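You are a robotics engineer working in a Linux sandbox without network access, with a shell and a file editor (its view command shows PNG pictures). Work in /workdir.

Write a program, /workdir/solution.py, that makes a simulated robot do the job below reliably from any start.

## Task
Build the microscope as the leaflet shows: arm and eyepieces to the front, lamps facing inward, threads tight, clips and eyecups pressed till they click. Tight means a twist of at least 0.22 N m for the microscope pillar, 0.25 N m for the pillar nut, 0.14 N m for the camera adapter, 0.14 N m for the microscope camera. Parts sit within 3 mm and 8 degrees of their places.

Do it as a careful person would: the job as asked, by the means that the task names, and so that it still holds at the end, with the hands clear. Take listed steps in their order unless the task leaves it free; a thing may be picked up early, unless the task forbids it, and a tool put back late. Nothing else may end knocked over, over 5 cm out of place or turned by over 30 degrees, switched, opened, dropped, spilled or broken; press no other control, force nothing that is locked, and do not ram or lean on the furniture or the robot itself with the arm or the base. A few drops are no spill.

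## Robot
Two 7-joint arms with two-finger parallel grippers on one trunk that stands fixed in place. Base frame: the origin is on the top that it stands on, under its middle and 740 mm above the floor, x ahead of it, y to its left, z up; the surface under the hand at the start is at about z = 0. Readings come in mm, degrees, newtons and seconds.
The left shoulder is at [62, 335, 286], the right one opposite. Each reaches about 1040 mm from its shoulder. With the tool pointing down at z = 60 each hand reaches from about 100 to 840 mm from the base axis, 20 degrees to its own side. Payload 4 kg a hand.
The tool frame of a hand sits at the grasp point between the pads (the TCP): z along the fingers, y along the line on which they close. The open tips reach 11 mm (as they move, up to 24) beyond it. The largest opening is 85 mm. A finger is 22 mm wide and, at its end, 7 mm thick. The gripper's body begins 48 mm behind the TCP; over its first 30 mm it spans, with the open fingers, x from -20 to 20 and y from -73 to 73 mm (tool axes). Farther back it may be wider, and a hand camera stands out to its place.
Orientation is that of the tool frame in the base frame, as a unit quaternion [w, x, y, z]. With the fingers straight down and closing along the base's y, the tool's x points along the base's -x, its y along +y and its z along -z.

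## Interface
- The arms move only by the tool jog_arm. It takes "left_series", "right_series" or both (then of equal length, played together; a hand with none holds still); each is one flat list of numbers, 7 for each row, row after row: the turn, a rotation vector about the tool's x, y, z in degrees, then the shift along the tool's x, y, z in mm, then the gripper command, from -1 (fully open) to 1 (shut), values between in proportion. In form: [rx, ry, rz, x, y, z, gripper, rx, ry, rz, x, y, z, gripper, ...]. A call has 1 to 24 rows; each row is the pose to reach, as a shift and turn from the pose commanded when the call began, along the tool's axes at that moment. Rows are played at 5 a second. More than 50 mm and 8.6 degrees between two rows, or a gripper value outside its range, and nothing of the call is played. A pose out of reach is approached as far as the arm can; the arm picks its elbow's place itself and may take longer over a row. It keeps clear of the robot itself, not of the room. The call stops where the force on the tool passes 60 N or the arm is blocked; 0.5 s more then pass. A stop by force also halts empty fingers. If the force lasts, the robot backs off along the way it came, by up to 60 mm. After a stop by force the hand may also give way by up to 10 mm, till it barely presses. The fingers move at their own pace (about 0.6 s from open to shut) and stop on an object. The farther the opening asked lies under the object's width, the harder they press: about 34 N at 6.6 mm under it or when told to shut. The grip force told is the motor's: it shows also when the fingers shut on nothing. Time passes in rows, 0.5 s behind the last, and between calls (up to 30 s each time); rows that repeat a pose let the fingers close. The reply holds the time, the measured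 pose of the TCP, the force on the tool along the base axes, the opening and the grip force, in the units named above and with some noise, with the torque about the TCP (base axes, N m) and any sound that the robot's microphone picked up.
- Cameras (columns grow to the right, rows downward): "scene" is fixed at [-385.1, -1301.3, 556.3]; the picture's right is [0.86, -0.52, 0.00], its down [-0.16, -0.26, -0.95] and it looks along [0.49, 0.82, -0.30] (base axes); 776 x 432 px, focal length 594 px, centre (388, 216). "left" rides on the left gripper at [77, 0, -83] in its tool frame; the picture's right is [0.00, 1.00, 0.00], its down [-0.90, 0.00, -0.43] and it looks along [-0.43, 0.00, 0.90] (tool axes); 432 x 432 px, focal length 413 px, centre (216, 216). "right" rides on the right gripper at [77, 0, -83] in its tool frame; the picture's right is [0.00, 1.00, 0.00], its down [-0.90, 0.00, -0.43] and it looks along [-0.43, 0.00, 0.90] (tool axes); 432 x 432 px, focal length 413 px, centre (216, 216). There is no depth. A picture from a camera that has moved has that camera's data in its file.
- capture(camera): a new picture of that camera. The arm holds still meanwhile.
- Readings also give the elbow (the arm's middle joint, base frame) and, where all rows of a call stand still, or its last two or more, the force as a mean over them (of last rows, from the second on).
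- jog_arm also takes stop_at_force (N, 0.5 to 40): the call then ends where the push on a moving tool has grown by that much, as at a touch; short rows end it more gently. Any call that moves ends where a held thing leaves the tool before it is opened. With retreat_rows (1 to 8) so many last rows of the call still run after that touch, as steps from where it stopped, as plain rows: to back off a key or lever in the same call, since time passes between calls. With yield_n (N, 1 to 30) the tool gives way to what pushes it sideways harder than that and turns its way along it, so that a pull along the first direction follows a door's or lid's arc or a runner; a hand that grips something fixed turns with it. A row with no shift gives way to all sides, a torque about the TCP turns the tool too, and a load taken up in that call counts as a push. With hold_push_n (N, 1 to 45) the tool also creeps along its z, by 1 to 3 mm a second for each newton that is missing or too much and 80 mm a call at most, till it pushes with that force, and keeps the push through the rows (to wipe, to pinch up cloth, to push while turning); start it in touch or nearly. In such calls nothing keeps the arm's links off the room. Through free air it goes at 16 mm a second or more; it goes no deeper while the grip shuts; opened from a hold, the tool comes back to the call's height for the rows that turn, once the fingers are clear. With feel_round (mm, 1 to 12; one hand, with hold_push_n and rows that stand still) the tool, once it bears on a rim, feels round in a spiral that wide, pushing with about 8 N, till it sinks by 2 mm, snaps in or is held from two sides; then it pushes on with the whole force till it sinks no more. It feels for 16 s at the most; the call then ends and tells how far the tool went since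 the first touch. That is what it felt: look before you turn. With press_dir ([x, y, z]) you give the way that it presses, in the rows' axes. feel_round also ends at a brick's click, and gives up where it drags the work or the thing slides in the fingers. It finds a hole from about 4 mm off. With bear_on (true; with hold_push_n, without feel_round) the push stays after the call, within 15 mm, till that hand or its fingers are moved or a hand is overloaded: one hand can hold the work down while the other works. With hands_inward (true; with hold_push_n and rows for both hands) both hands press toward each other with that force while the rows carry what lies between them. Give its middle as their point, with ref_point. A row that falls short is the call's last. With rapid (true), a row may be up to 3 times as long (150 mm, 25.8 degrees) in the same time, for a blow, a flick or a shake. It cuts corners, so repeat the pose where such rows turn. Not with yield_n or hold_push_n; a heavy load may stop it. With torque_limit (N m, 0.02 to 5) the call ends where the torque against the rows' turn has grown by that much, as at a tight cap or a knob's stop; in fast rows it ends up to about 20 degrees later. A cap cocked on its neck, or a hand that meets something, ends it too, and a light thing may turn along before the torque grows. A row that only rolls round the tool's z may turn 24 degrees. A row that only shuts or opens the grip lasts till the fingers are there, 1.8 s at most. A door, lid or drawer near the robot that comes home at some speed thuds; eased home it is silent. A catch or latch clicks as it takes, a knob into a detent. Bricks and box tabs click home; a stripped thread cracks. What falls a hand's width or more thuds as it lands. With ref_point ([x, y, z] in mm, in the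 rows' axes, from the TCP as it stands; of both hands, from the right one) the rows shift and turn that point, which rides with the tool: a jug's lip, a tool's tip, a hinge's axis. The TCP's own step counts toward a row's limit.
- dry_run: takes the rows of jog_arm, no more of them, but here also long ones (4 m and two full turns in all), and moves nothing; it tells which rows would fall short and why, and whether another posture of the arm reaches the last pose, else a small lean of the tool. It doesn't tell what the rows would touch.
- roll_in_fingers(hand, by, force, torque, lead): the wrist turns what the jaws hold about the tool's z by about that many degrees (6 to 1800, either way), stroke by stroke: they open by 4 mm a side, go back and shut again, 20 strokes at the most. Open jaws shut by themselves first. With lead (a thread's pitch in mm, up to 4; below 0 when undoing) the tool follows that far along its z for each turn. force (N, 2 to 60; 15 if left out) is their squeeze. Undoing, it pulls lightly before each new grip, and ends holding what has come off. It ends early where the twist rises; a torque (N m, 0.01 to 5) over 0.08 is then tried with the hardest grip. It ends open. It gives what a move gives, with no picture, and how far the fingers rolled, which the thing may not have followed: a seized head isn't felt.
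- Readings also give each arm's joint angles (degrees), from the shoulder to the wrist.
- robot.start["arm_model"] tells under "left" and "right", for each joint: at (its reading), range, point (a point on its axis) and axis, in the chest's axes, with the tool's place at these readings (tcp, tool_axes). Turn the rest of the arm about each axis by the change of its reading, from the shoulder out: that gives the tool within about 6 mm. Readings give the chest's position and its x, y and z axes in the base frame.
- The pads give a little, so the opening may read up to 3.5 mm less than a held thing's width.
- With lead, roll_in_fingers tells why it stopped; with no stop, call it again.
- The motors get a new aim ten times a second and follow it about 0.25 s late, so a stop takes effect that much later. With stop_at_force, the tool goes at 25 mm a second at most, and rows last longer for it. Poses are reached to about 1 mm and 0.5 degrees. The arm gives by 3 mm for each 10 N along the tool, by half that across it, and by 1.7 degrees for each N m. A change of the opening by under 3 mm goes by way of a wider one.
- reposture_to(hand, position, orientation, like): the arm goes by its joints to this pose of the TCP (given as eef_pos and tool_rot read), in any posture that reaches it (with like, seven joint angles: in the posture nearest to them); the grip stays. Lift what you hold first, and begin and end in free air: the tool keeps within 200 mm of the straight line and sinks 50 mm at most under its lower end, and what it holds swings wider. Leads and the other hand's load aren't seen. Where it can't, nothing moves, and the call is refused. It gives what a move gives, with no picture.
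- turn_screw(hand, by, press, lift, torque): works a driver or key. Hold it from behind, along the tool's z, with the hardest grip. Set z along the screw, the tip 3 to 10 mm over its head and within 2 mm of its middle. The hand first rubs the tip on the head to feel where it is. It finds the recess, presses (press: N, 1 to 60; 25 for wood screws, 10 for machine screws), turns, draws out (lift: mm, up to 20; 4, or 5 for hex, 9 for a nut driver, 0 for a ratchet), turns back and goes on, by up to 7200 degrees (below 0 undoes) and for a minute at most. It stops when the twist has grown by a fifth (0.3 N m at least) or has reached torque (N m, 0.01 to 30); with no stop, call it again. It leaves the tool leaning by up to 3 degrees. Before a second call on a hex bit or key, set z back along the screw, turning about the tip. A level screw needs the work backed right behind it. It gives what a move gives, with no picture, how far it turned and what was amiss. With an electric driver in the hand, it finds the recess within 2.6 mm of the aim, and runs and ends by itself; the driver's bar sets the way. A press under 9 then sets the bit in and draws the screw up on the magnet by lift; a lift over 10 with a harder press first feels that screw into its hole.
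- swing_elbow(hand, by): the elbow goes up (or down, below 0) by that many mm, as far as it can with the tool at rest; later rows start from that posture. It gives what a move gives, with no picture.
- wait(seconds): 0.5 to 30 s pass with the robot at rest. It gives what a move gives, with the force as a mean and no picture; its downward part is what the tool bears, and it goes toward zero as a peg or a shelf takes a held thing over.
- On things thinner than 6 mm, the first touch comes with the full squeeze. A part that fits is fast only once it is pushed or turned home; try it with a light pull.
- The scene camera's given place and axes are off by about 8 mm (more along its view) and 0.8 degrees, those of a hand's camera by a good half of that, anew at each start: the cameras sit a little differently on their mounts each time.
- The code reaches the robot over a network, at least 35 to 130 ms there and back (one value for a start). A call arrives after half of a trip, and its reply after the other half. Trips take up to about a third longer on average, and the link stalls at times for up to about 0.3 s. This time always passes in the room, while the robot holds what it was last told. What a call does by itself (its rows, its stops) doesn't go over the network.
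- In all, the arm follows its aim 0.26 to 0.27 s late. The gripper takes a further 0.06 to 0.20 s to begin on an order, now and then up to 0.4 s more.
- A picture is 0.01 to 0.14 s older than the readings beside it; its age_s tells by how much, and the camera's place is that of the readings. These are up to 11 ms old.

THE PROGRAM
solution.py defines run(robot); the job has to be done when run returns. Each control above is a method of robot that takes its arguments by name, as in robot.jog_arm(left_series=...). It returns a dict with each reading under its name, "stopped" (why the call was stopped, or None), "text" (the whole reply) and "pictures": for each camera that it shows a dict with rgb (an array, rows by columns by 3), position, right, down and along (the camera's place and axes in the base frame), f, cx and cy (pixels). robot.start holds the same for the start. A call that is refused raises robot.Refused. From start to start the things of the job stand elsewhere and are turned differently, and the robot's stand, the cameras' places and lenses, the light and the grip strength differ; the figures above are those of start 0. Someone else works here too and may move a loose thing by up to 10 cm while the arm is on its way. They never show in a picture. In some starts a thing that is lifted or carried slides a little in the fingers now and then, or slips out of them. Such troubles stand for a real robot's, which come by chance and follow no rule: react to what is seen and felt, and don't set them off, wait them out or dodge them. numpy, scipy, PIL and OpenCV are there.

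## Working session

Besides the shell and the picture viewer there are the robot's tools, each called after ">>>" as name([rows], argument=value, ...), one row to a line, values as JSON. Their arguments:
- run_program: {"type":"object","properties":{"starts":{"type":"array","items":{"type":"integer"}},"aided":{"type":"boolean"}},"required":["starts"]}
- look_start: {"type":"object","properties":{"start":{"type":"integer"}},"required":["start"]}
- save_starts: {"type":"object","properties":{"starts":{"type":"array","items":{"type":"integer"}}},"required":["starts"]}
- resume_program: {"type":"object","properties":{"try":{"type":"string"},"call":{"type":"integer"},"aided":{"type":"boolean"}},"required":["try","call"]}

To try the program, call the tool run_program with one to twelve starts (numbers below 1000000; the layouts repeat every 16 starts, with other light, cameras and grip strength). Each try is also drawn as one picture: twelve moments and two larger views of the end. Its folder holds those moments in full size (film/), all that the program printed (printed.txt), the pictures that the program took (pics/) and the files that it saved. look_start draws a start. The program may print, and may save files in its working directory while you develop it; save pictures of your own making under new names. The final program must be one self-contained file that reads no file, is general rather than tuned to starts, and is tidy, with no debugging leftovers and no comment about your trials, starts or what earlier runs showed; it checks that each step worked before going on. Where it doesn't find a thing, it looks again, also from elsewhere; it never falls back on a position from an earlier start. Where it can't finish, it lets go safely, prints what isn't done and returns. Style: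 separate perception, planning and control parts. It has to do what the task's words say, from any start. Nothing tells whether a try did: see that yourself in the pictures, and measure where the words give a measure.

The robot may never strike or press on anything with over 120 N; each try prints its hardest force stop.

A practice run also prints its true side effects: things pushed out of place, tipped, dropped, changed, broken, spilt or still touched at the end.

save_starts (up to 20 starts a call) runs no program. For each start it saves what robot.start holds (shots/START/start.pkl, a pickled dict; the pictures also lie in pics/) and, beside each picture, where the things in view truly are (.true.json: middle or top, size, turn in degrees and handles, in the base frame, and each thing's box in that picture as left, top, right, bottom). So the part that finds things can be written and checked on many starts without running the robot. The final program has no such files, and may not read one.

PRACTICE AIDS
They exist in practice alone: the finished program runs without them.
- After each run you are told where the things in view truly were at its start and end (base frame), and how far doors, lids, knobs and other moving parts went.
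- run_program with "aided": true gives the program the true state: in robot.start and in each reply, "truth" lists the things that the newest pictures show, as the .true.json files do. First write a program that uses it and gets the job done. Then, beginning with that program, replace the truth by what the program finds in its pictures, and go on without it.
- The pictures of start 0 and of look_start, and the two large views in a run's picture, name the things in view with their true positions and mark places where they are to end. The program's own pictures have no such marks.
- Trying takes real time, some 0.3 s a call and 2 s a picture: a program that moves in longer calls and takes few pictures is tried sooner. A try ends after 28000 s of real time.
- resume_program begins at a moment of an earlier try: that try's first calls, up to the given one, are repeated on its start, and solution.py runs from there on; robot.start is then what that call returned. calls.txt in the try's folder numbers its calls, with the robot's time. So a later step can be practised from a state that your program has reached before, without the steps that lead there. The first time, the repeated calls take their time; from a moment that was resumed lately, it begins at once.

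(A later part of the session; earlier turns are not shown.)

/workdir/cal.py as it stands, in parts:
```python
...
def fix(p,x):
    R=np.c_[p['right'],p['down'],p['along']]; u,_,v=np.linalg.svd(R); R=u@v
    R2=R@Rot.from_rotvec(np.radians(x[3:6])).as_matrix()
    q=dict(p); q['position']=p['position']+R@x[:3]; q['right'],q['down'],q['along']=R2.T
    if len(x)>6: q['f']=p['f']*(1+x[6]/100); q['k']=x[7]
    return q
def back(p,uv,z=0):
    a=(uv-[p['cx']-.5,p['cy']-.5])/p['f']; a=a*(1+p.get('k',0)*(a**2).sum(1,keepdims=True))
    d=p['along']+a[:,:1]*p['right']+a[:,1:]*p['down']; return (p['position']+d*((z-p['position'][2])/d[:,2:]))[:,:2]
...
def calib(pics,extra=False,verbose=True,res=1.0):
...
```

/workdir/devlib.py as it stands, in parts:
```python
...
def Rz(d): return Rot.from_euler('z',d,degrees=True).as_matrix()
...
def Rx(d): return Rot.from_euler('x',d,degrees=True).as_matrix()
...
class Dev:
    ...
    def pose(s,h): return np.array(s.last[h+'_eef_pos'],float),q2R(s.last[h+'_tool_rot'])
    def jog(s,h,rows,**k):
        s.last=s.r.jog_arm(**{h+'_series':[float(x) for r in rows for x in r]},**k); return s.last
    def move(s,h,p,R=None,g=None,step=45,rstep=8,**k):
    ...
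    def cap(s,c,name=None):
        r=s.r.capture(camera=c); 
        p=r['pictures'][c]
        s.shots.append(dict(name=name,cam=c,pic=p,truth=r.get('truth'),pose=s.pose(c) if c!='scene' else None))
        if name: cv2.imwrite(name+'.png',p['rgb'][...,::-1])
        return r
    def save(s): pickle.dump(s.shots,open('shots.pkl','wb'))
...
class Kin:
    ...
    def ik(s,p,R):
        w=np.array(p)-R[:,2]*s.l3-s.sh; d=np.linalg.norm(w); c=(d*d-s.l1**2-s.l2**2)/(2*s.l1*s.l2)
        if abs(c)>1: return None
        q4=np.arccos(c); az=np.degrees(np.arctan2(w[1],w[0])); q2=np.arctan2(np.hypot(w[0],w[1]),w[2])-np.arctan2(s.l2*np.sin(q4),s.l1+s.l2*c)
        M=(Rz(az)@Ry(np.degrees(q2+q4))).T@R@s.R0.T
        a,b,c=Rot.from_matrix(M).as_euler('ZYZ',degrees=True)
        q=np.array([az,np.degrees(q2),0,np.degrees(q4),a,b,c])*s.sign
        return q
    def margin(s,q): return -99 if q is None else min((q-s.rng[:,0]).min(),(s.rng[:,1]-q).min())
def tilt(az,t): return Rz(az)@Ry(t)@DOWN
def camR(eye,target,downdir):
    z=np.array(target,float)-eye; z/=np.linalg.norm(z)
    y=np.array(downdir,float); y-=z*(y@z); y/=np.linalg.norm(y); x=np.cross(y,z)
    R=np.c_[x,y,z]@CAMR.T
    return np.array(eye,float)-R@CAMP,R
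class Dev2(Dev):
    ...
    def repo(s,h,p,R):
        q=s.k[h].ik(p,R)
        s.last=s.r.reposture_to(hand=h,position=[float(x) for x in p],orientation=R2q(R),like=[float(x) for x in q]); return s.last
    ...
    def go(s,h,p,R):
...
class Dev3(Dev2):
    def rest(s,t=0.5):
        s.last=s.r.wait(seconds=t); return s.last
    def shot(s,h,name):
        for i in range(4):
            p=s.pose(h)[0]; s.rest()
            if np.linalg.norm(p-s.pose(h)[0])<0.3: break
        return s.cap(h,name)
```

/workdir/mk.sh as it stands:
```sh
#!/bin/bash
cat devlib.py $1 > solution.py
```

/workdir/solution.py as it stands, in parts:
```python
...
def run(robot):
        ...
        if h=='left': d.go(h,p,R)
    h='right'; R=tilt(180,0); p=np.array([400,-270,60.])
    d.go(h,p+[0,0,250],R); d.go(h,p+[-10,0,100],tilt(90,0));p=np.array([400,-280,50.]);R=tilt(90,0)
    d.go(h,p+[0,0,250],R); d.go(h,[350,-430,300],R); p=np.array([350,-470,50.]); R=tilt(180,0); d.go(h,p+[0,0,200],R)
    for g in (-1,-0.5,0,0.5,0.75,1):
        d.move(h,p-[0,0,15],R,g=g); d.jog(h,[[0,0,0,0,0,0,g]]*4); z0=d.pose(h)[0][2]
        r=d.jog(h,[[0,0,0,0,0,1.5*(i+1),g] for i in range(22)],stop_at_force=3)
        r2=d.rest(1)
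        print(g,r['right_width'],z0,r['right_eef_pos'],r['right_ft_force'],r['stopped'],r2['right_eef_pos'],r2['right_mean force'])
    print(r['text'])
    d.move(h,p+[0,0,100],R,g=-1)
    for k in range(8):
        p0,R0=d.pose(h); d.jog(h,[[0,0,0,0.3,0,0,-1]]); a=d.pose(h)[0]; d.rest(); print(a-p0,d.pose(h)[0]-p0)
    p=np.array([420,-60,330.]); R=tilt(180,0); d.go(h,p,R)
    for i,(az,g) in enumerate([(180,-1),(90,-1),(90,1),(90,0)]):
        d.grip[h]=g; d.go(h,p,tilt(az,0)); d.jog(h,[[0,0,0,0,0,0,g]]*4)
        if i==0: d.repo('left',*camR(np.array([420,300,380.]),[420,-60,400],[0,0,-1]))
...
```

>>> run_program(starts=[2])

```text
start 2: the program crashed; ended at 182 s after 116 calls; force stops 0; side effects: none; picture: runs/007_start2/film.png
truly, at the start (base frame, mm): microscope base middle [341.0, -9.0, 21.0], turned -89.0 degrees; stage disc middle [265.0, 267.0, 16.0], turned -95.0 degrees; side lamp middle [435.0, 263.0, 45.0], turned -92.0 degrees; side lamp middle [505.0, 261.0, 45.0], turned -92.0 degrees; riser sleeve middle [484.0, -243.0, 52.0], turned 107.0 degrees; focus arm middle [397.0, 151.0, 30.0], turned -90.0 degrees; pillar collar middle [340.0, 253.0, 10.0], turned -94.0 degrees; zoom body middle [148.0, 75.0, 50.0], turned -118.0 degrees; viewing head middle [342.0, -187.0, 40.0], turned 97.0 degrees; eyepiece middle [145.0, -172.0, 26.0], turned -83.0 degrees; eyepiece middle [245.0, -193.0, 26.0], turned -76.0 degrees; stage clip middle [261.0, 199.0, 17.0], turned -95.0 degrees; stage clip middle [257.0, 157.0, 17.0], turned -95.0 degrees; microscope pillar middle [631.0, 204.0, 106.0], turned -118.0 degrees; camera adapter middle [326.0, -341.0, 22.0], turned -179.0 degrees; microscope camera middle [411.0,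 -361.0, 23.0], turned -109.0 degrees
truly, at the end (base frame, mm): microscope base middle [341.0, -9.0, 21.0], turned -89.0 degrees; stage disc middle [265.0, 267.0, 16.0], turned -95.0 degrees; side lamp middle [435.0, 263.0, 45.0], turned -92.0 degrees; side lamp middle [505.0, 261.0, 45.0], turned -92.0 degrees; riser sleeve middle [484.0, -243.0, 52.0], turned 107.0 degrees; focus arm middle [397.0, 151.0, 30.0], turned -90.0 degrees; pillar collar middle [340.0, 253.0, 10.0], turned -94.0 degrees; zoom body middle [148.0, 75.0, 50.0], turned -118.0 degrees; viewing head middle [342.0, -187.0, 40.0], turned 97.0 degrees; relay lens middle [42.0, -217.0, 13.0], turned 168.0 degrees; eyepiece middle [145.0, -172.0, 26.0], turned -83.0 degrees; eyepiece middle [245.0, -193.0, 26.0], turned -76.0 degrees; stage clip middle [261.0, 199.0, 17.0], turned -95.0 degrees; stage clip middle [257.0, 157.0, 17.0], turned -95.0 degrees; microscope pillar middle [631.0, 204.0, 106.0], turned -118.0 degrees; camera adapter middle [326.0, -341.0, 22.0], turned -179.0 degrees
hanged by as much as was asked; the commanded pose now lies on the row's line, as far along as the tool got [350.2, -470.8, 24.3] [0.08, -0.09, 0.15]
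1 0.0 34.5 [349.4, -469.4, 23.8] [0.5, 0.1, 0.6] stopped in row 9 (right hand): the force on the tool changed by as much as was asked; the commanded pose now lies on the row's line, as far along as the tool got [348.2, -468.9, 23.9] [-0.1, -0.07, 0.17]
time: 156.5
left_eef_pos: [247.5, 599.1, 398.4]
left_tool_rot: [0.0, 0.907, 0.422, 0.0]
left_ft_force: [-0.2, 0.3, 0.8]
left_torque: [0.01, 0.01, 0.02]
left_width: 85.3
left_finger_force: 0.2
left_joint angles: [-30.1, 1.3, 26.3, 88.6, -0.6, 90.3, 6.4]
left_elbow: [65.7, 340.2, 705.9]
right_eef_pos: [349.4, -469.4, 23.8]
right_tool_rot: [0.004, 1.0, -0.001, -0.001]
right_ft_force: [0.5, 0.1, 0.6]
right_torque: [-0.01, -0.02, -0.01]
right_width: 0.0
right_finger_force: 23.7
right_joint angles: [-24.7, 33.7, 1.2, 130.2, -1.0, 16.0, 26.5]
right_elbow: [271.0, -432.2, 634.2]
right joints allow a turn about the tool's z of: [270.0, -220.0]
chest position: [0.1, 0.2, 285.9]
chest axes: [[1.0, 0.0, 0.0], [0.0, 1.0, 0.0], [0.0, 0.0, 1.0]]
stopped in row 9 (right hand): the force on the tool changed by as much as was asked; the commanded pose now lies on the row's line, as far along as the tool got
[ 0.3 -0.3 -0.1] [ 0.3 -0.3  0. ]
[0. 0. 0.] [ 0.   0.  -0.1]
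[0.  0.  0.1] [0.  0.  0.1]
[0. 0. 0.] [0. 0. 0.]
[1.2 0.6 0.1] [1.1 0.6 0.1]
[ 1.1 -0.5  0.1] [ 1.  -0.5  0.1]
[0. 0. 0.] [0. 0. 0.]
[0. 0. 0.] [0. 0. 0.]
Traceback (most recent call last):
  File "solution.py", line 154, in run
    if i==0: d.repo('left',*camR(np.array([420,300,380.]),[420,-60,400],[0,0,-1]))
             ~~~~~~^^^^^^^^^^^^^^^^^^^^^^^^^^^^^^^^^^^^^^^^^^^^^^^^^^^^^^^^^^^^^^^
  File "solution.py", line 90, in repo
    s.last=s.r.reposture_to(hand=h,position=[float(x) for x in p],orientation=R2q(R),like=[float(x) for x in q]); return s.last
           ~~~~~~~~~~~~~~~~^^^^^^^^^^^^^^^^^^^^^^^^^^^^^^^^^^^^^^^^^^^^^^^^^^^^^^^^^^^^^^^^^^^^^^^^^^^^^^^^^^^^^
Refused: it found no way there; nothing moved
```

```bash
cd /workdir; head -22 runs/007_start2/printed.txt | sed 's/stopped in row \([0-9]*\).*as the tool got/STOP\1/' | cut -c1-220; ls runs/007_start2; cat runs/007_start2/pics/$(ls runs/007_start2/pics | tail -2 | head -1)
```

```text
left t 23.9 err [ 1.8 -1.1 -1. ] [ 0.2 -0.2  0. ] q [-70.3  36.3 -36.2 100.5 -24.2  61.6  96.8]
left t 25.0 err [ 1.6 -1.5 -0.3] [ 0.1 -0.1  0.1] q [-70.2  36.2 -36.2 100.4 -24.2  61.8  96.6]
left t 26.1 err [ 1.6 -1.5 -0.3] [ 0.1 -0.1  0.1] q [-70.2  36.2 -36.2 100.4 -24.2  61.8  96.6]
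left t 27.3 err [ 1.6 -1.5 -0.3] [ 0.1 -0.1  0.1] q [-70.2  36.2 -36.2 100.4 -24.2  61.8  96.6]
left t 28.4 err [ 1.6 -1.5 -0.3] [ 0.1 -0.1  0.1] q [-70.2  36.2 -36.2 100.4 -24.2  61.8  96.6]
left t 29.5 err [ 1.6 -1.5 -0.3] [ 0.1 -0.1  0.1] q [-70.2  36.2 -36.2 100.4 -24.2  61.8  96.6]
right t 70.7 err [ 1.5  0.  -1. ] [ 0.2 -0.4 -0.2] q [  54.5   23.9  -13.2  115.4   36.2   77.4 -133.2]
right t 71.8 err [ 1.4 -0.1 -1.1] [ 0.2 -0.2 -0.1] q [  54.4   23.9  -13.2  115.4   36.2   77.4 -133. ]
right t 72.9 err [ 1.4 -0.1 -1.1] [ 0.2 -0.2 -0.1] q [  54.4   23.9  -13.2  115.4   36.2   77.4 -133. ]
right t 74.0 err [ 1.4 -0.1 -1.1] [ 0.2 -0.2 -0.1] q [  54.4   23.9  -13.2  115.4   36.2   77.4 -133. ]
right t 75.1 err [ 1.4 -0.1 -1.1] [ 0.2 -0.2 -0.1] q [  54.4   23.9  -13.2  115.4   36.2   77.4 -133. ]
right t 76.3 err [ 1.4 -0.1 -1.1] [ 0.2 -0.2 -0.1] q [  54.4   23.9  -13.2  115.4   36.2   77.4 -133. ]
-1 85.1 30.7 [349.4, -470.7, 10.9] [0.0, -0.4, 0.6] STOP18 [349.4, -470.8, 10.9] [-0.03, 0.08, 0.75]
-0.5 64.7 35.9 [350.6, -469.7, 17.9] [0.1, -0.7, 0.4] STOP13 [350.4, -469.6, 17.9] [0.21, -0.06, 0.4]
0 42.1 35.3 [349.0, -469.4, 22.3] [0.4, -0.2, 1.5] STOP11 [349.1, -469.6, 22.3] [-0.07, 0.12, 0.18]
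0.5 21.4 34.9 [351.2, -469.0, 24.3] [-0.4, -0.4, 0.5] STOP8 [351.3, -469.1, 24.3] [-0.16, 0.18, 0.2]
0.75 10.3 35.0 [350.2, -470.8, 24.3] [-0.5, -0.5, 0.5] STOP10 [350.2, -470.8, 24.3] [0.08, -0.09, 0.15]
1 0.0 34.5 [349.4, -469.4, 23.8] [0.5, 0.1, 0.6] STOP9 [348.2, -468.9, 23.9] [-0.1, -0.07, 0.17]
time: 156.5
left_eef_pos: [247.5, 599.1, 398.4]
left_tool_rot: [0.0, 0.907, 0.422, 0.0]
left_ft_force: [-0.2, 0.3, 0.8]
cal_left0.png
cal_left1.png
cal_left2.png
cal_left3.png
cal_left4.png
cal_left5.png
cal_left6.png
cal_right0.png
cal_right1.png
cal_right2.png
cal_right3.png
cal_right4.png
cal_right5.png
cal_right6.png
calls.txt
film
film.png
pics
printed.txt
solution.py
{"position": [481.4, -289.5, 404.6], "right": [0.3363, -0.9332, -0.1267], "down": [-0.8726, -0.3594, 0.3308], "along": [-0.3542, -0.0007, -0.9352], "f": 413.3, "cx": 216.0, "cy": 216.0, "age_s": 0.025}
```

```bash
cd /workdir; cat >> devlib.py <<'E'
def loadpics(run,cam=None):
    import glob,json
    out=[]
    for f in sorted(glob.glob(run+'/pics/*.png')):
        if cam and not f.endswith(cam+'.png'): continue
        p={k:(np.array(v) if isinstance(v,list) else v) for k,v in json.load(open(f[:-4]+'.json')).items()}; p['rgb']=cv2.imread(f)[...,::-1].copy(); p['file']=f; out.append(p)
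    return out
E
python3 -c "
from cal import *
np.set_printoptions(suppress=True)
for h in ('left','right'):
    P=loadpics('runs/007_start2',h); print(len(P)); calib(P[1:],True); calib(P[1:6],True,False)
"
```

```text
8
0 782 [-2.27 -3.5   2.43  0.09 -0.56 -0.8 ] 0.323
1 791 [-2.37 -3.43  2.03  0.1  -0.54 -0.84] 0.285
2 780 [-2.39 -3.37  2.01  0.11 -0.54 -0.83] 0.274
[(0, 1, 38, [0.32, 0.23]), (0, 2, 41, [-0.35, 0.38]), (0, 3, 37, [-0.04, -0.06]), (0, 4, 34, [-0.24, -0.43]), (0, 5, 42, [-0.13, -0.06]), (0, 6, 36, [0.63, 0.23]), (1, 2, 40, [-0.71, 0.2]), (1, 3, 40, [-0.34, -0.26]), (1, 4, 31, [-0.65, -0.39]), (1, 5, 37, [-0.43, -0.31]), (1, 6, 39, [-0.07, 0.05]), (2, 3, 39, [0.31, -0.29])]
extra [-2.481 -3.386  0.937  0.105 -0.511 -0.843  1.511 -0.01 ] 0.25418700105407765
extra [-2.491 -3.183  0.522  0.113 -0.508 -0.748  1.189 -0.013] 0.2776532412529207
8
0 714 [-0.28 -0.75 11.54  0.17 -0.06 -0.39] 0.166
1 722 [-0.21 -0.74 11.27  0.17 -0.07 -0.37] 0.151
2 725 [-0.21 -0.73 11.29  0.17 -0.07 -0.36] 0.152
[(0, 1, 35, [-0.14, -0.05]), (0, 2, 37, [-0.07, -0.08]), (0, 3, 41, [-0.01, -0.08]), (0, 4, 38, [0.28, -0.15]), (0, 5, 32, [-0.02, -0.31]), (0, 6, 34, [-0.07, 0.06]), (1, 2, 35, [0.03, 0.05]), (1, 3, 37, [0.04, -0.08]), (1, 4, 29, [0.44, -0.12]), (1, 5, 33, [0.11, -0.3]), (1, 6, 29, [0.03, 0.18]), (2, 3, 38, [0.03, 0.01])]
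extra [-0.225 -0.783 12.792  0.165 -0.068 -0.331 -0.46   0.013] 0.14847655968416973
extra [-0.239 -0.452 12.456  0.198 -0.052 -0.28  -0.302  0.01 ] 0.12007284716078459
```

```bash
cd /workdir; python3 -c "
from cal import *
np.set_printoptions(suppress=True)
for h in ('left','right'):
    P=loadpics('runs/007_start2',h); Q=loadpics('runs/006_start2',h); calib(P,True); calib(P+Q[1:2],True)
"
```

```text
0 887 [-2.4  -3.78  1.16  0.05 -0.53 -0.21] 0.331
1 933 [-2.52 -3.82  1.19  0.05 -0.51 -0.22] 0.299
2 922 [-2.54 -3.81  1.18  0.05 -0.51 -0.22] 0.297
[(0, 1, 15, [0.29, -0.09]), (0, 2, 5, [0.28, 0.1]), (0, 3, 34, [-0.44, 0.22]), (0, 4, 3, [0.08, -0.42]), (0, 5, 28, [-0.08, -0.31]), (0, 6, 22, [-0.01, -0.27]), (0, 7, 20, [0.23, 0.23]), (1, 2, 41, [0.2, 0.21]), (1, 3, 44, [-0.55, 0.28]), (1, 4, 36, [-0.07, -0.11]), (1, 5, 35, [-0.4, -0.42]), (1, 6, 41, [-0.2, -0.11])]
extra [-2.544 -3.783  1.211  0.058 -0.505 -0.218  0.074  0.004] 0.298546570745998
0 1155 [-2.48 -3.8   1.31  0.05 -0.51 -0.23] 0.318
1 1195 [-2.52 -3.82  1.18  0.05 -0.51 -0.24] 0.279
2 1187 [-2.52 -3.81  1.15  0.05 -0.51 -0.24] 0.28
[(0, 1, 15, [0.25, -0.12]), (0, 2, 5, [0.23, 0.1]), (0, 3, 34, [-0.49, 0.17]), (0, 4, 3, [0.02, -0.47]), (0, 5, 29, [-0.12, -0.3]), (0, 6, 22, [-0.07, -0.29]), (0, 7, 19, [0.19, 0.18]), (0, 8, 13, [0.12, -0.04]), (1, 2, 40, [0.2, 0.22]), (1, 3, 43, [-0.57, 0.25]), (1, 4, 35, [-0.08, -0.09]), (1, 5, 35, [-0.4, -0.38])]
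extra [-2.526 -3.81   1.143  0.051 -0.509 -0.237  0.064  0.003] 0.282315188332916
0 966 [-0.24 -0.8  10.66  0.16 -0.06 -0.12] 0.158
1 994 [-0.19 -0.77 10.65  0.17 -0.07 -0.12] 0.152
2 972 [-0.17 -0.77 10.65  0.17 -0.07 -0.12] 0.151
[(0, 1, 37, [0.1, 0.07]), (0, 2, 26, [-0.15, -0.05]), (0, 3, 42, [-0.07, -0.06]), (0, 4, 38, [0.06, -0.05]), (0, 5, 38, [0.38, -0.17]), (0, 6, 28, [-0.01, -0.3]), (0, 7, 41, [-0.06, 0.17]), (1, 2, 34, [-0.13, -0.06]), (1, 3, 38, [-0.1, -0.07]), (1, 4, 38, [-0.03, -0.11]), (1, 5, 38, [0.26, -0.18]), (1, 6, 32, [0.03, -0.34])]
extra [-0.195 -0.803 11.931  0.159 -0.066 -0.128 -0.307  0.003] 0.14822670447271946
0 1241 [-0.3  -0.74 10.74  0.17 -0.05 -0.13] 0.148
1 1235 [-0.29 -0.69 10.76  0.18 -0.05 -0.13] 0.144
2 1242 [-0.29 -0.7  10.76  0.18 -0.05 -0.13] 0.144
[(0, 1, 37, [0.05, 0.1]), (0, 2, 28, [-0.13, -0.1]), (0, 3, 43, [-0.05, -0.08]), (0, 4, 38, [0.06, -0.07]), (0, 5, 37, [0.37, -0.21]), (0, 6, 31, [0.02, -0.33]), (0, 7, 42, [-0.07, 0.17]), (0, 8, 37, [0.04, -0.08]), (1, 2, 33, [-0.1, -0.11]), (1, 3, 38, [-0.05, -0.11]), (1, 4, 39, [-0.01, -0.17]), (1, 5, 37, [0.24, -0.24])]
extra [-0.276 -0.67  11.562  0.181 -0.052 -0.128 -0.214  0.001] 0.13823179201534685
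```

```bash
cd /workdir
python3 -c "
from cal import *
P=loadpics('runs/006_start2','right'); p=fix(P[1],[-.2,-.75,10.7,.17,-.06,-.12])
print(back(p,np.array([[129,147.],[253,374]]),14))
"
cat > e2.py <<'E'
np.set_printoptions(precision=1,suppress=True)
def run(robot):
    d=Dev3(robot)
    for h,sg in (('left',1),('right',-1)):
        d.repo(h,np.array([300,sg*450,400.]),tilt(180,0))
    def view(h,name,c,dist,el,az):
        c=np.array(c,float); u=Rz(az)[:,0]; e=c+dist*(u*np.cos(np.radians(el))+[0,0,np.sin(np.radians(el))])
        p,R=camR(e,c,-u)
        if d.k[h].margin(d.k[h].ik(p,R))<2: print('skip',name); return
        p0,R0=d.pose(h)
        if np.linalg.norm(p0[:2]-p[:2])>60 or Rot.from_matrix(R0.T@R).magnitude()>0.9:
            d.move(h,[p0[0],p0[1],280]); d.go(h,np.array([p[0],p[1],280]),R)
        d.move(h,p,R); d.shot(h,name)
    h='left'
    view(h,'base_top',[341,-9,20],330,90,-40)
    view(h,'base_a',[380,-9,20],190,80,-40)
    view(h,'base_b',[380,-9,20],190,45,-40)
    view(h,'base_c',[320,40,20],190,60,-60)
    view(h,'arm_top',[397,151,30],250,90,0)
    view(h,'arm_a',[397,151,30],250,45,-75)
    view(h,'lamp_top',[470,262,45],200,90,0)
    view(h,'lamp_a',[470,262,45],200,40,0)
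    view(h,'lamp_b',[470,262,45],200,40,80)
    view(h,'collar',[340,253,10],170,55,60)
    view(h,'clip_top',[261,205,17],190,90,0)
    view(h,'clip_a',[261,180,17],180,45,-80)
    view(h,'clip_b',[261,205,17],200,50,10)
    view(h,'zoom',[148,75,60],220,50,-20)
    view(h,'pillar_top',[631,204,200],180,55,80)
    view(h,'pillar_foot',[631,204,20],220,40,90)
    p0,R0=d.pose(h); d.move(h,[p0[0]-100,p0[1],330]); d.go(h,np.array([250,600,400.]),tilt(230,0))
    h='right'
    view(h,'head_top',[342,-187,50],200,90,20)
    view(h,'head_a',[342,-187,50],200,45,7)
    view(h,'head_b',[342,-187,50],200,35,97)
    view(h,'eyep',[245,-193,26],170,45,60)
    view(h,'adapter',[326,-341,22],170,45,-60)
    view(h,'camera',[411,-361,22],170,40,-60)
    view(h,'cup',[228,-312,10],170,50,0)
    view(h,'relay',[42,-217,13],200,45,90)
    d.save()
E
./mk.sh e2.py
```

```text
[[ 479.91865059 -171.34289836]
 [ 228.92234019 -306.96401933]]
```

>>> run_program(starts=[2])

```text
start 2: the program ran to its end; ended at 176 s after 119 calls; force stops 0; side effects: none; picture: runs/008_start2/film.png
truly, at the start (base frame, mm): microscope base middle [341.0, -9.0, 21.0], turned -89.0 degrees; stage disc middle [265.0, 267.0, 16.0], turned -95.0 degrees; side lamp middle [435.0, 263.0, 45.0], turned -92.0 degrees; side lamp middle [505.0, 261.0, 45.0], turned -92.0 degrees; riser sleeve middle [484.0, -243.0, 52.0], turned 107.0 degrees; focus arm middle [397.0, 151.0, 30.0], turned -90.0 degrees; pillar collar middle [340.0, 253.0, 10.0], turned -94.0 degrees; zoom body middle [148.0, 75.0, 50.0], turned -118.0 degrees; viewing head middle [342.0, -187.0, 40.0], turned 97.0 degrees; eyepiece middle [145.0, -172.0, 26.0], turned -83.0 degrees; eyepiece middle [245.0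, -193.0, 26.0], turned -76.0 degrees; stage clip middle [261.0, 199.0, 17.0], turned -95.0 degrees; stage clip middle [257.0, 157.0, 17.0], turned -95.0 degrees; microscope pillar middle [631.0, 204.0, 106.0], turned -118.0 degrees; camera adapter middle [326.0, -341.0, 22.0], turned -179.0 degrees; microscope camera middle [411.0, -361.0, 23.0], turned -109.0 degrees
truly, at the end (base frame, mm): microscope base middle [341.0, -9.0, 21.0], turned -89.0 degrees; stage disc middle [265.0, 267.0, 16.0], turned -95.0 degrees; side lamp middle [435.0, 263.0, 45.0], turned -92.0 degrees; side lamp middle [505.0, 261.0, 45.0], turned -92.0 degrees; riser sleeve middle [484.0, -243.0, 52.0], turned 107.0 degrees; focus arm middle [397.0, 151.0, 30.0], turned -90.0 degrees; pillar collar middle [340.0, 253.0, 10.0], turned -94.0 degrees; zoom body middle [148.0, 75.0, 50.0], turned -118.0 degrees; viewing head middle [317.0, -238.0, 40.0], turned 96.0 degrees; relay lens middle [42.0, -217.0, 13.0], turned 168.0 degrees; eyepiece middle [145.0, -172.0, 26.0], turned -83.0 degrees; eyepiece middle [245.0, -193.0, 26.0], turned -76.0 degrees; stage clip middle [261.0, 199.0, 17.0], turned -95.0 degrees; stage clip middle [257.0, 157.0, 17.0], turned -95.0 degrees; microscope pillar middle [631.0, 204.0, 106.0], turned -118.0 degrees; camera adapter middle [326.0, -341.0, 22.0], turned -179.0 degrees
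skip clip_top
skip head_top
```

```bash
cd /workdir; cat > mont.py <<'E'
import cv2,numpy as np,sys
def mont(files,out,cols=3,sc=1.3,crop=None):
    ims=[]
    for f in files:
        im=cv2.imread(f)
        if im is None: continue
        if crop: im=im[crop[1]:crop[3],crop[0]:crop[2]]
        im=cv2.resize(im,None,fx=sc,fy=sc,interpolation=cv2.INTER_CUBIC); cv2.putText(im,f.split('/')[-1][:-4],(4,16),0,.55,(0,255,255),1); ims.append(im)
    while len(ims)%cols: ims.append(ims[0]*0)
    cv2.imwrite(out,np.vstack([np.hstack(ims[i:i+cols]) for i in range(0,len(ims),cols)]))
if __name__=='__main__':
    a=sys.argv; mont([f'{a[1]}/{n}.png' for n in a[5:]],'tmp/'+a[2]+'.png',int(a[3]),float(a[4]))
E
python3 mont.py runs/008_start2 a 3 1.25 base_top base_a base_b base_c arm_top arm_a lamp_top lamp_a lamp_b;python3 mont.py runs/008_start2 b 4 1 collar clip_a clip_b zoom pillar_top pillar_foot head_a head_b eyep adapter camera cup
```

```text
(no output)
```

View /workdir/tmp/a.png

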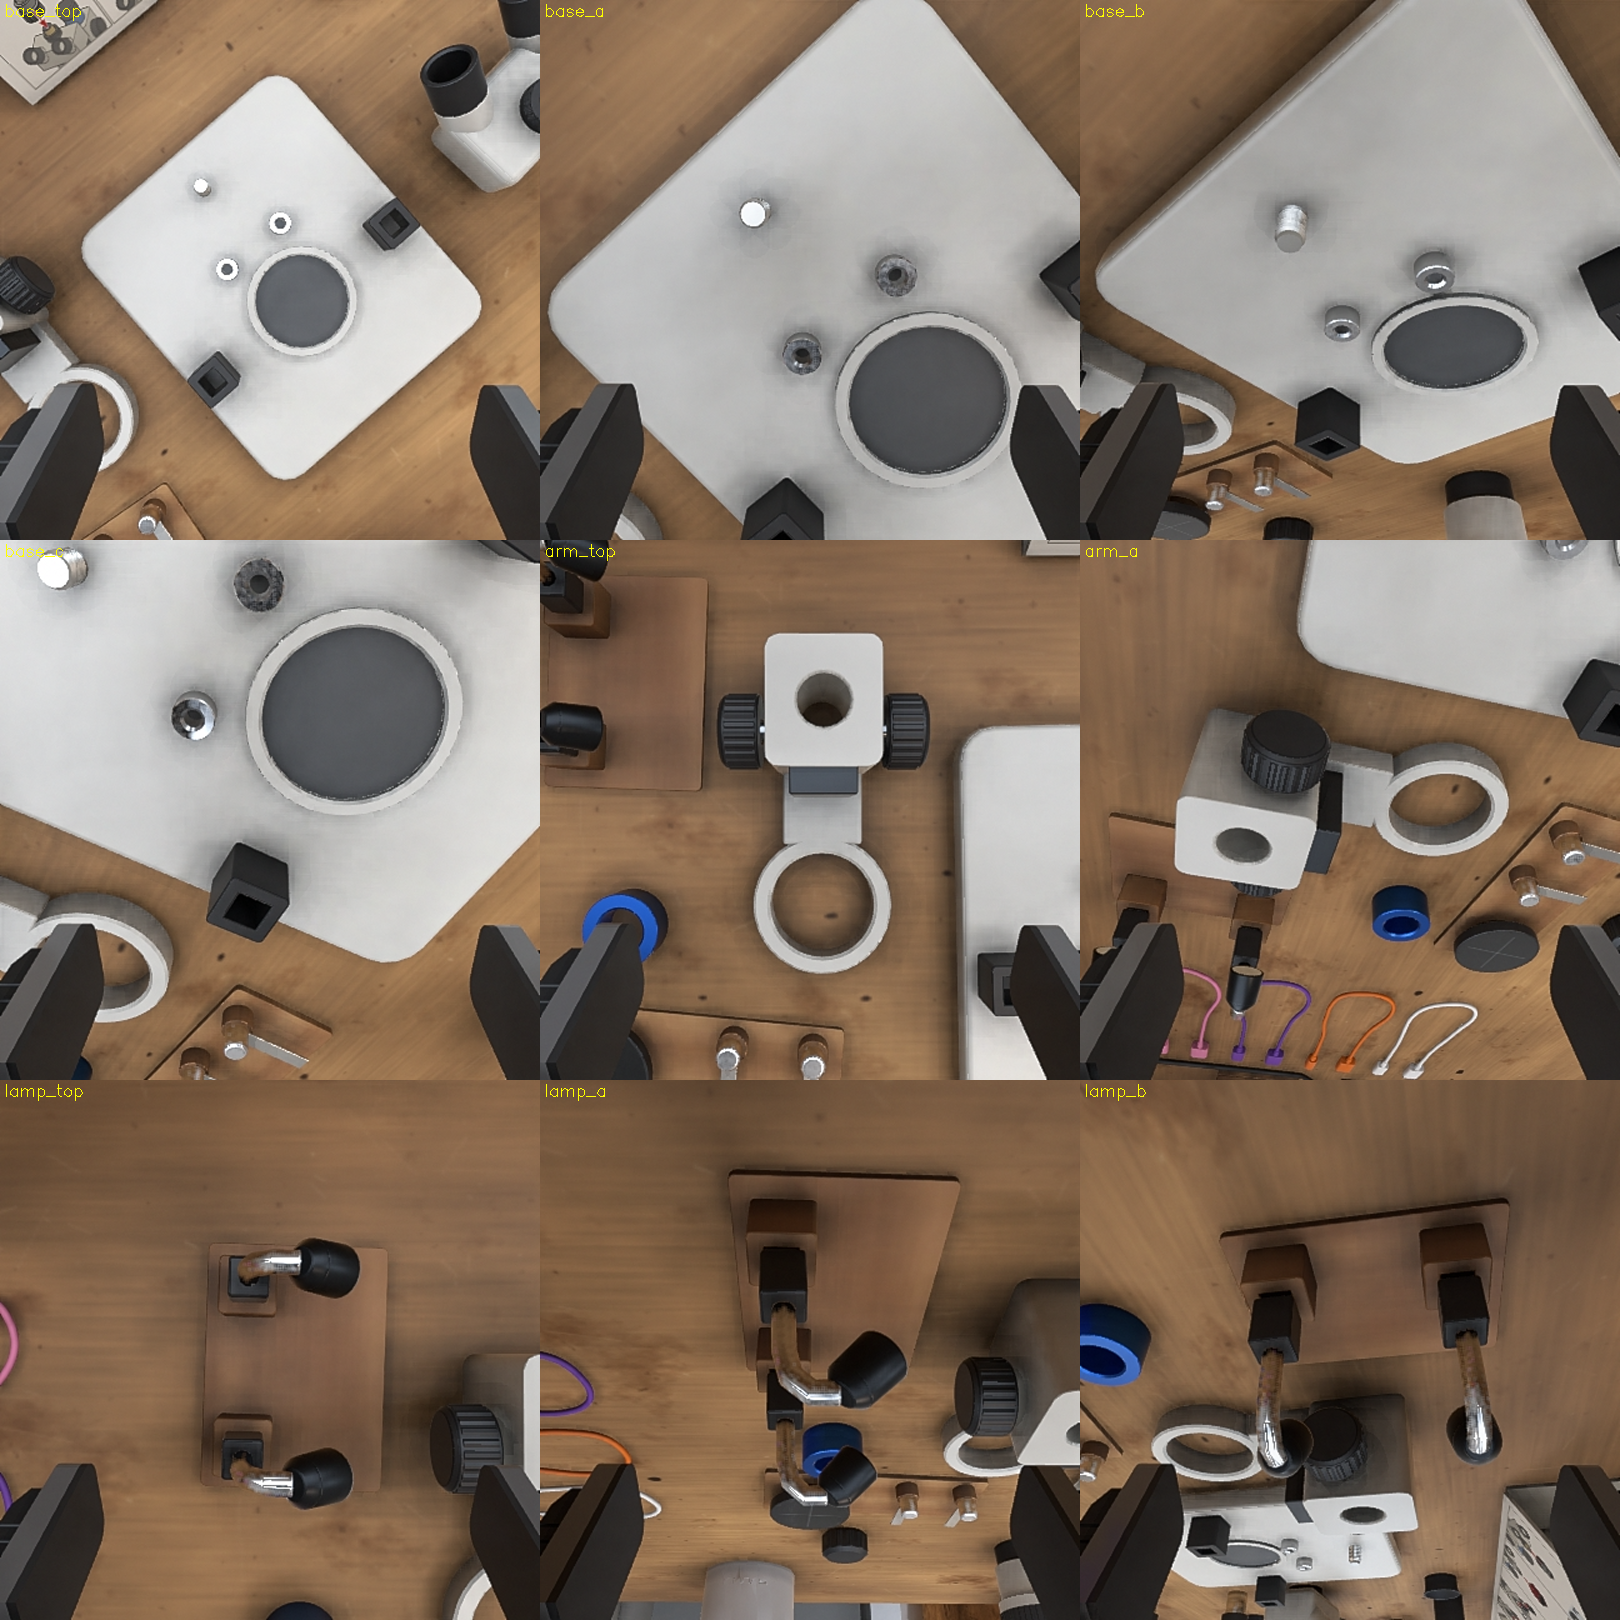

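View /workdir/tmp/b.png

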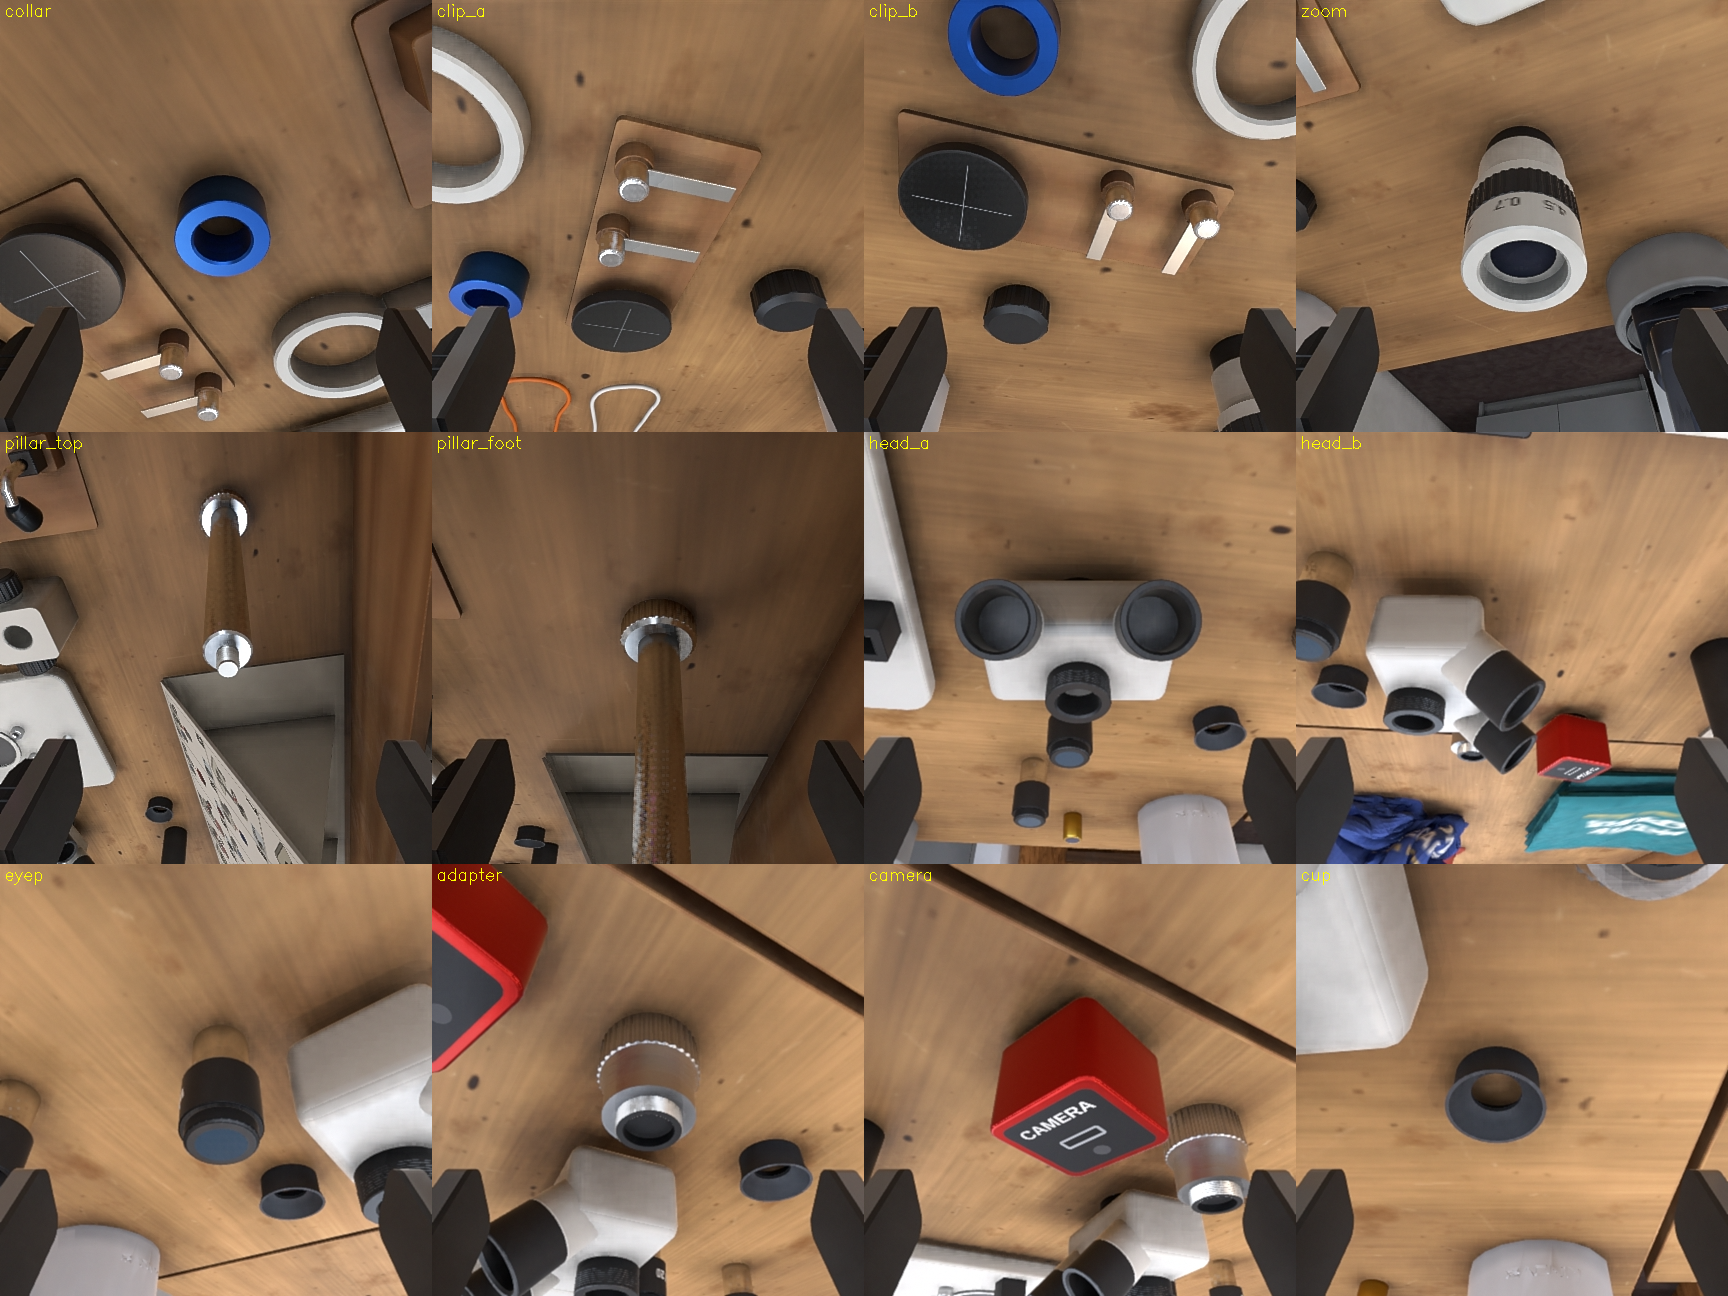

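```bash
cd /workdir; cat > e2.py <<'E'
np.set_printoptions(precision=1,suppress=True)
def run(robot):
    d=Dev3(robot)
    for h,sg in (('left',1),('right',-1)):
        d.repo(h,np.array([300,sg*450,400.]),tilt(180,0))
    def show(h,name,p,az,w,dist=200,dz=0,views=(0,),top=None,tl=0):
        sg=1 if h=='left' else -1; v='right' if h=='left' else 'left'
        p=np.array(p,float); R=tilt(az,0); g=1-(w+22)/42.5; g=max(g,-1)
        d.grip[h]=g; d.go(h,np.array([p[0],p[1],300]),R); d.move(h,p+[0,0,40],R); d.move(h,p+[0,0,30],R); d.rest(); d.move(h,p,R); d.rest()
        d.grip[h]=1; d.jog(h,[[0,0,0,0,0,0,1]]*5); pg,Rg=d.pose(h); f0=d.rest()[h+'_mean force']; d.cap(h,name+'_held')
        d.move(h,p+[0,0,40],R); f=d.rest(1)[h+'_mean force']; print(name,'width',d.last[h+'_width'],d.last[h+'_finger_force'],'at',pg,'f0',f0,'weight',f)
        d.move(h,[p[0],p[1],330],R)
        P=np.array([380,0,340.]); c=P+[0,0,-dz]
        d.go(v,*camR(c+[0,-sg*dist,0],c,[0,0,1]))
        for i,a in enumerate(views):
            d.go(h,P,tilt(180+sg*(90-a),0)); d.shot(v,f'{name}_{i}'); d.shots[-1].update(other=d.pose(h),grasp=(pg,Rg))
        Rt=Rx(-sg*50)@tilt(180+sg*90,0); d.go(h,c-Rt[:,2]*dz,Rt); d.shot(v,f'{name}_u'); d.shots[-1].update(other=d.pose(h),grasp=(pg,Rg))
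        d.go(h,P,tilt(180+sg*90,0))
        d.go(h,np.array([p[0],p[1],330]),R); d.move(h,p+[0,0,40],R); d.move(h,pg+[0,0,30],R); d.rest(); d.move(h,pg+[0,0,6],R);d.rest()
        r=d.move(h,pg-[0,0,1],R,stop_at_force=5,step=2)
        d.grip[h]=g; d.jog(h,[[0,0,0,0,0,0,g]]*4); d.move(h,[p[0],p[1],300],R); d.save()
    h='left'
    show(h,'disc',[265,267,28],175,58,dz=12)
    show(h,'clip',[262.5,217-0,41],175,12,dz=22,dist=170,views=(0,90)) if 0 else None
    u=Rz(-95)[:,1]; c=np.array([261,199,0])-18*u*np.sign(u[0])*-1
    show(h,'clip',[c[0],c[1],41],175,12,dz=22,dist=170,views=(0,90))
    show(h,'collar',[340,253,26],180,38,dz=12)
    show(h,'nut',[174,237,26],180,40,dz=12)
    show(h,'lamp',[435.5,276.5,50],88,16,dz=5,views=(0,90))
    show(h,'zoom',[148,75,100],110,59,dz=45,dist=220)
    show(h,'arm',[447,151,65],180,50,dz=35,dist=290,views=(0,90))
    show(h,'pillar',[631,204,190],180,25,dz=150,dist=220)
    d.go(h,np.array([300,300,400.]),tilt(180,0))
    d.go('right',np.array([300,-400,400.]),tilt(180,0))
    h='right'
    def tr(n): return [t for t in d.r.capture(camera='scene')['truth'] if t['name']==n][-1]
    show(h,'eyep',[245,-193,55],180,30,dz=25)
    show(h,'cup',[229,-307,28],180,36,dz=15,dist=180)
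    show(h,'adapter',[326,-341,42],180,32,dz=20)
    show(h,'camera',[411,-361,50],161,48,dz=25)
    show(h,'sleeve',[484,-243,104],100,34,dz=50)
    t=tr('viewing head'); c=np.array(t['centre'])+Rz(t['yaw'])[:,1]*22
    show(h,'head',[c[0],c[1],68],t['yaw']+90,34,dz=30,dist=220,views=(0,90))
E
./mk.sh e2.py
```

```text
(no output)
```

>>> run_program(starts=[2], aided=true)

```text
start 2: the program ran to its end; ended at 650 s after 427 calls; force stops 1, the hardest at 60 N; side effects: none; picture: runs/009_start2/film.png
truly, at the start (base frame, mm): microscope base middle [341.0, -9.0, 21.0], turned -89.0 degrees; stage disc middle [265.0, 267.0, 16.0], turned -95.0 degrees; side lamp middle [435.0, 263.0, 45.0], turned -92.0 degrees; side lamp middle [505.0, 261.0, 45.0], turned -92.0 degrees; riser sleeve middle [484.0, -243.0, 52.0], turned 107.0 degrees; focus arm middle [397.0, 151.0, 30.0], turned -90.0 degrees; pillar collar middle [340.0, 253.0, 10.0], turned -94.0 degrees; zoom body middle [148.0, 75.0, 50.0], turned -118.0 degrees; viewing head middle [342.0, -187.0, 40.0], turned 97.0 degrees; eyepiece middle [145.0, -172.0, 26.0], turned -83.0 degrees; eyepiece middle [245.0, -193.0, 26.0], turned -76.0 degrees; stage clip middle [261.0, 199.0, 17.0], turned -95.0 degrees; stage clip middle [257.0, 157.0, 17.0], turned -95.0 degrees; microscope pillar middle [631.0, 204.0, 106.0], turned -118.0 degrees; camera adapter middle [326.0, -341.0, 22.0], turned -179.0 degrees; microscope camera middle [411.0, -361.0, 23.0], turned -109.0 degrees
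truly, at the end (base frame, mm): microscope base middle [341.0, -9.0, 21.0], turned -89.0 degrees; stage disc middle [266.0, 267.0, 16.0], turned -95.0 degrees; side lamp middle [434.0, 262.0, 45.0], turned -92.0 degrees; side lamp middle [504.0, 260.0, 45.0], turned -91.0 degrees; riser sleeve middle [485.0, -243.0, 52.0], turned 108.0 degrees; focus arm middle [397.0, 151.0, 30.0], turned -90.0 degrees; pillar collar middle [341.0, 255.0, 10.0], turned -93.0 degrees; zoom body middle [150.0, 71.0, 50.0], turned -118.0 degrees; viewing head middle [341.0, -187.0, 40.0], turned 96.0 degrees; relay lens middle [42.0, -217.0, 13.0], turned 168.0 degrees; eyepiece middle [145.0, -172.0, 26.0], turned -83.0 degrees; eyepiece middle [245.0, -193.0, 26.0], turned -77.0 degrees; stage clip middle [261.0, 199.0, 17.0], turned -96.0 degrees; stage clip middle [258.0, 158.0, 17.0], turned -95.0 degrees; microscope pillar middle [660.0, 204.0, 106.0], turned -124.0 degrees; camera adapter middle [327.0, -343.0, 22.0], turned -178.0 degrees
1] f0 [-0.07, -0.24, -0.03] weight [0.22, -0.03, -0.09]
clip width 12.1 31.4 at [278.9 197.1  41.5] f0 [0.0, -0.26, -0.23] weight [-0.04, 0.06, -0.03]
stopped stopped in row 4 (left hand): the force on the tool changed by as much as was asked; the commanded pose now lies on the row's line, as far along as the tool got
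collar width 38.3 32.0 at [339.2 254.4  24.9] f0 [-0.22, -0.07, 0.35] weight [-0.22, 0.09, -0.36]
nut width 0.2 22.4 at [175.  236.  156.8] f0 [0.43, 0.32, 0.1] weight [-0.07, -0.12, -0.03]
lamp width 16.1 31.7 at [434.8 277.5  48.3] f0 [0.06, -0.24, -0.31] weight [0.11, -0.08, -0.49]
zoom width 58.4 31.6 at [147.7  75.5  99.5] f0 [0.33, 0.13, 0.25] weight [-0.26, 0.12, -3.73]
stopped stopped in row 5 (left hand): the force on the tool changed by as much as was asked; the commanded pose now lies on the row's line, as far along as the tool got
arm width 50.1 31.5 at [450.4 149.5  73.6] f0 [0.05, 1.99, 17.74] weight [0.1, 0.08, -3.79]
stopped stopped in row 4 (left hand): the force on the tool changed by as much as was asked; the commanded pose now lies on the row's line, as far along as the tool got
pillar width 22.0 32.0 at [631.3 205.3 189.4] f0 [-0.22, -0.37, 0.28] weight [-0.09, 0.03, -3.96]
stopped stopped in row 5 (left hand): the force on the tool changed by as much as was asked; the commanded pose now lies on the row's line, as far along as the tool got
eyep width 29.7 31.9 at [ 244.  -194.4   55.1] f0 [-0.23, 0.38, 0.57] weight [0.05, -0.02, -0.57]
stopped stopped in row 4 (right hand): the force on the tool changed by as much as was asked; the commanded pose now lies on the row's line, as far along as the tool got
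cup width 0.1 22.6 at [ 228.2 -310.3  143.6] f0 [-0.08, -0.24, 0.03] weight [-0.13, -0.03, -0.04]
adapter width 40.1 31.5 at [ 324.5 -342.8   39.9] f0 [-0.08, 0.02, 0.18] weight [0.03, 0.19, -0.48]
camera width 48.0 31.8 at [ 408.9 -360.    50.2] f0 [-0.49, 0.37, 2.96] weight [0.14, -0.14, -1.17]
sleeve width 33.5 32.1 at [ 485.  -246.4  105.4] f0 [-0.13, -0.13, 0.62] weight [-0.12, 0.09, -0.7]
stopped stopped in row 1 (right hand): the force on the tool passed its limit at 60 N (the readings are from after the stop); the commanded pose is now the measured one
head width 31.5 31.5 at [ 322.1 -188.2   74.3] f0 [-1.25, 0.78, 11.27] weight [-0.05, 0.2, -3.51]
stopped stopped in row 3 (right hand): the force on the tool changed by as much as was asked; the commanded pose now lies on the row's line, as far along as the tool got
```

```bash
cd /workdir; python3 - <<'E'
import cv2,numpy as np
R='runs/009_start2/'
def m(names,out,cols=5):
    ims=[]
    for n in names:
        im=cv2.imread(R+n+'.png')
        if 'held' not in n: im=im[::-1,::-1]
        im=im[:,50:382].copy(); cv2.putText(im,n,(4,16),0,.55,(0,255,255),1); ims.append(im)
    while len(ims)%cols: ims.append(ims[0]*0)
    cv2.imwrite(out,np.vstack([np.hstack(ims[i:i+cols]) for i in range(0,len(ims),cols)]))
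m('disc_0 disc_u clip_0 clip_1 clip_u collar_u lamp_0 lamp_1 lamp_u zoom_0 zoom_u arm_0 arm_1 arm_u pillar_0'.split(),'tmp/a.png')
m('pillar_u eyep_0 eyep_u adapter_0 adapter_u camera_0 camera_u sleeve_u head_0 head_1 head_u clip_held eyep_held lamp_held pillar_held'.split(),'tmp/b.png')
E
```

```text
(no output)
```

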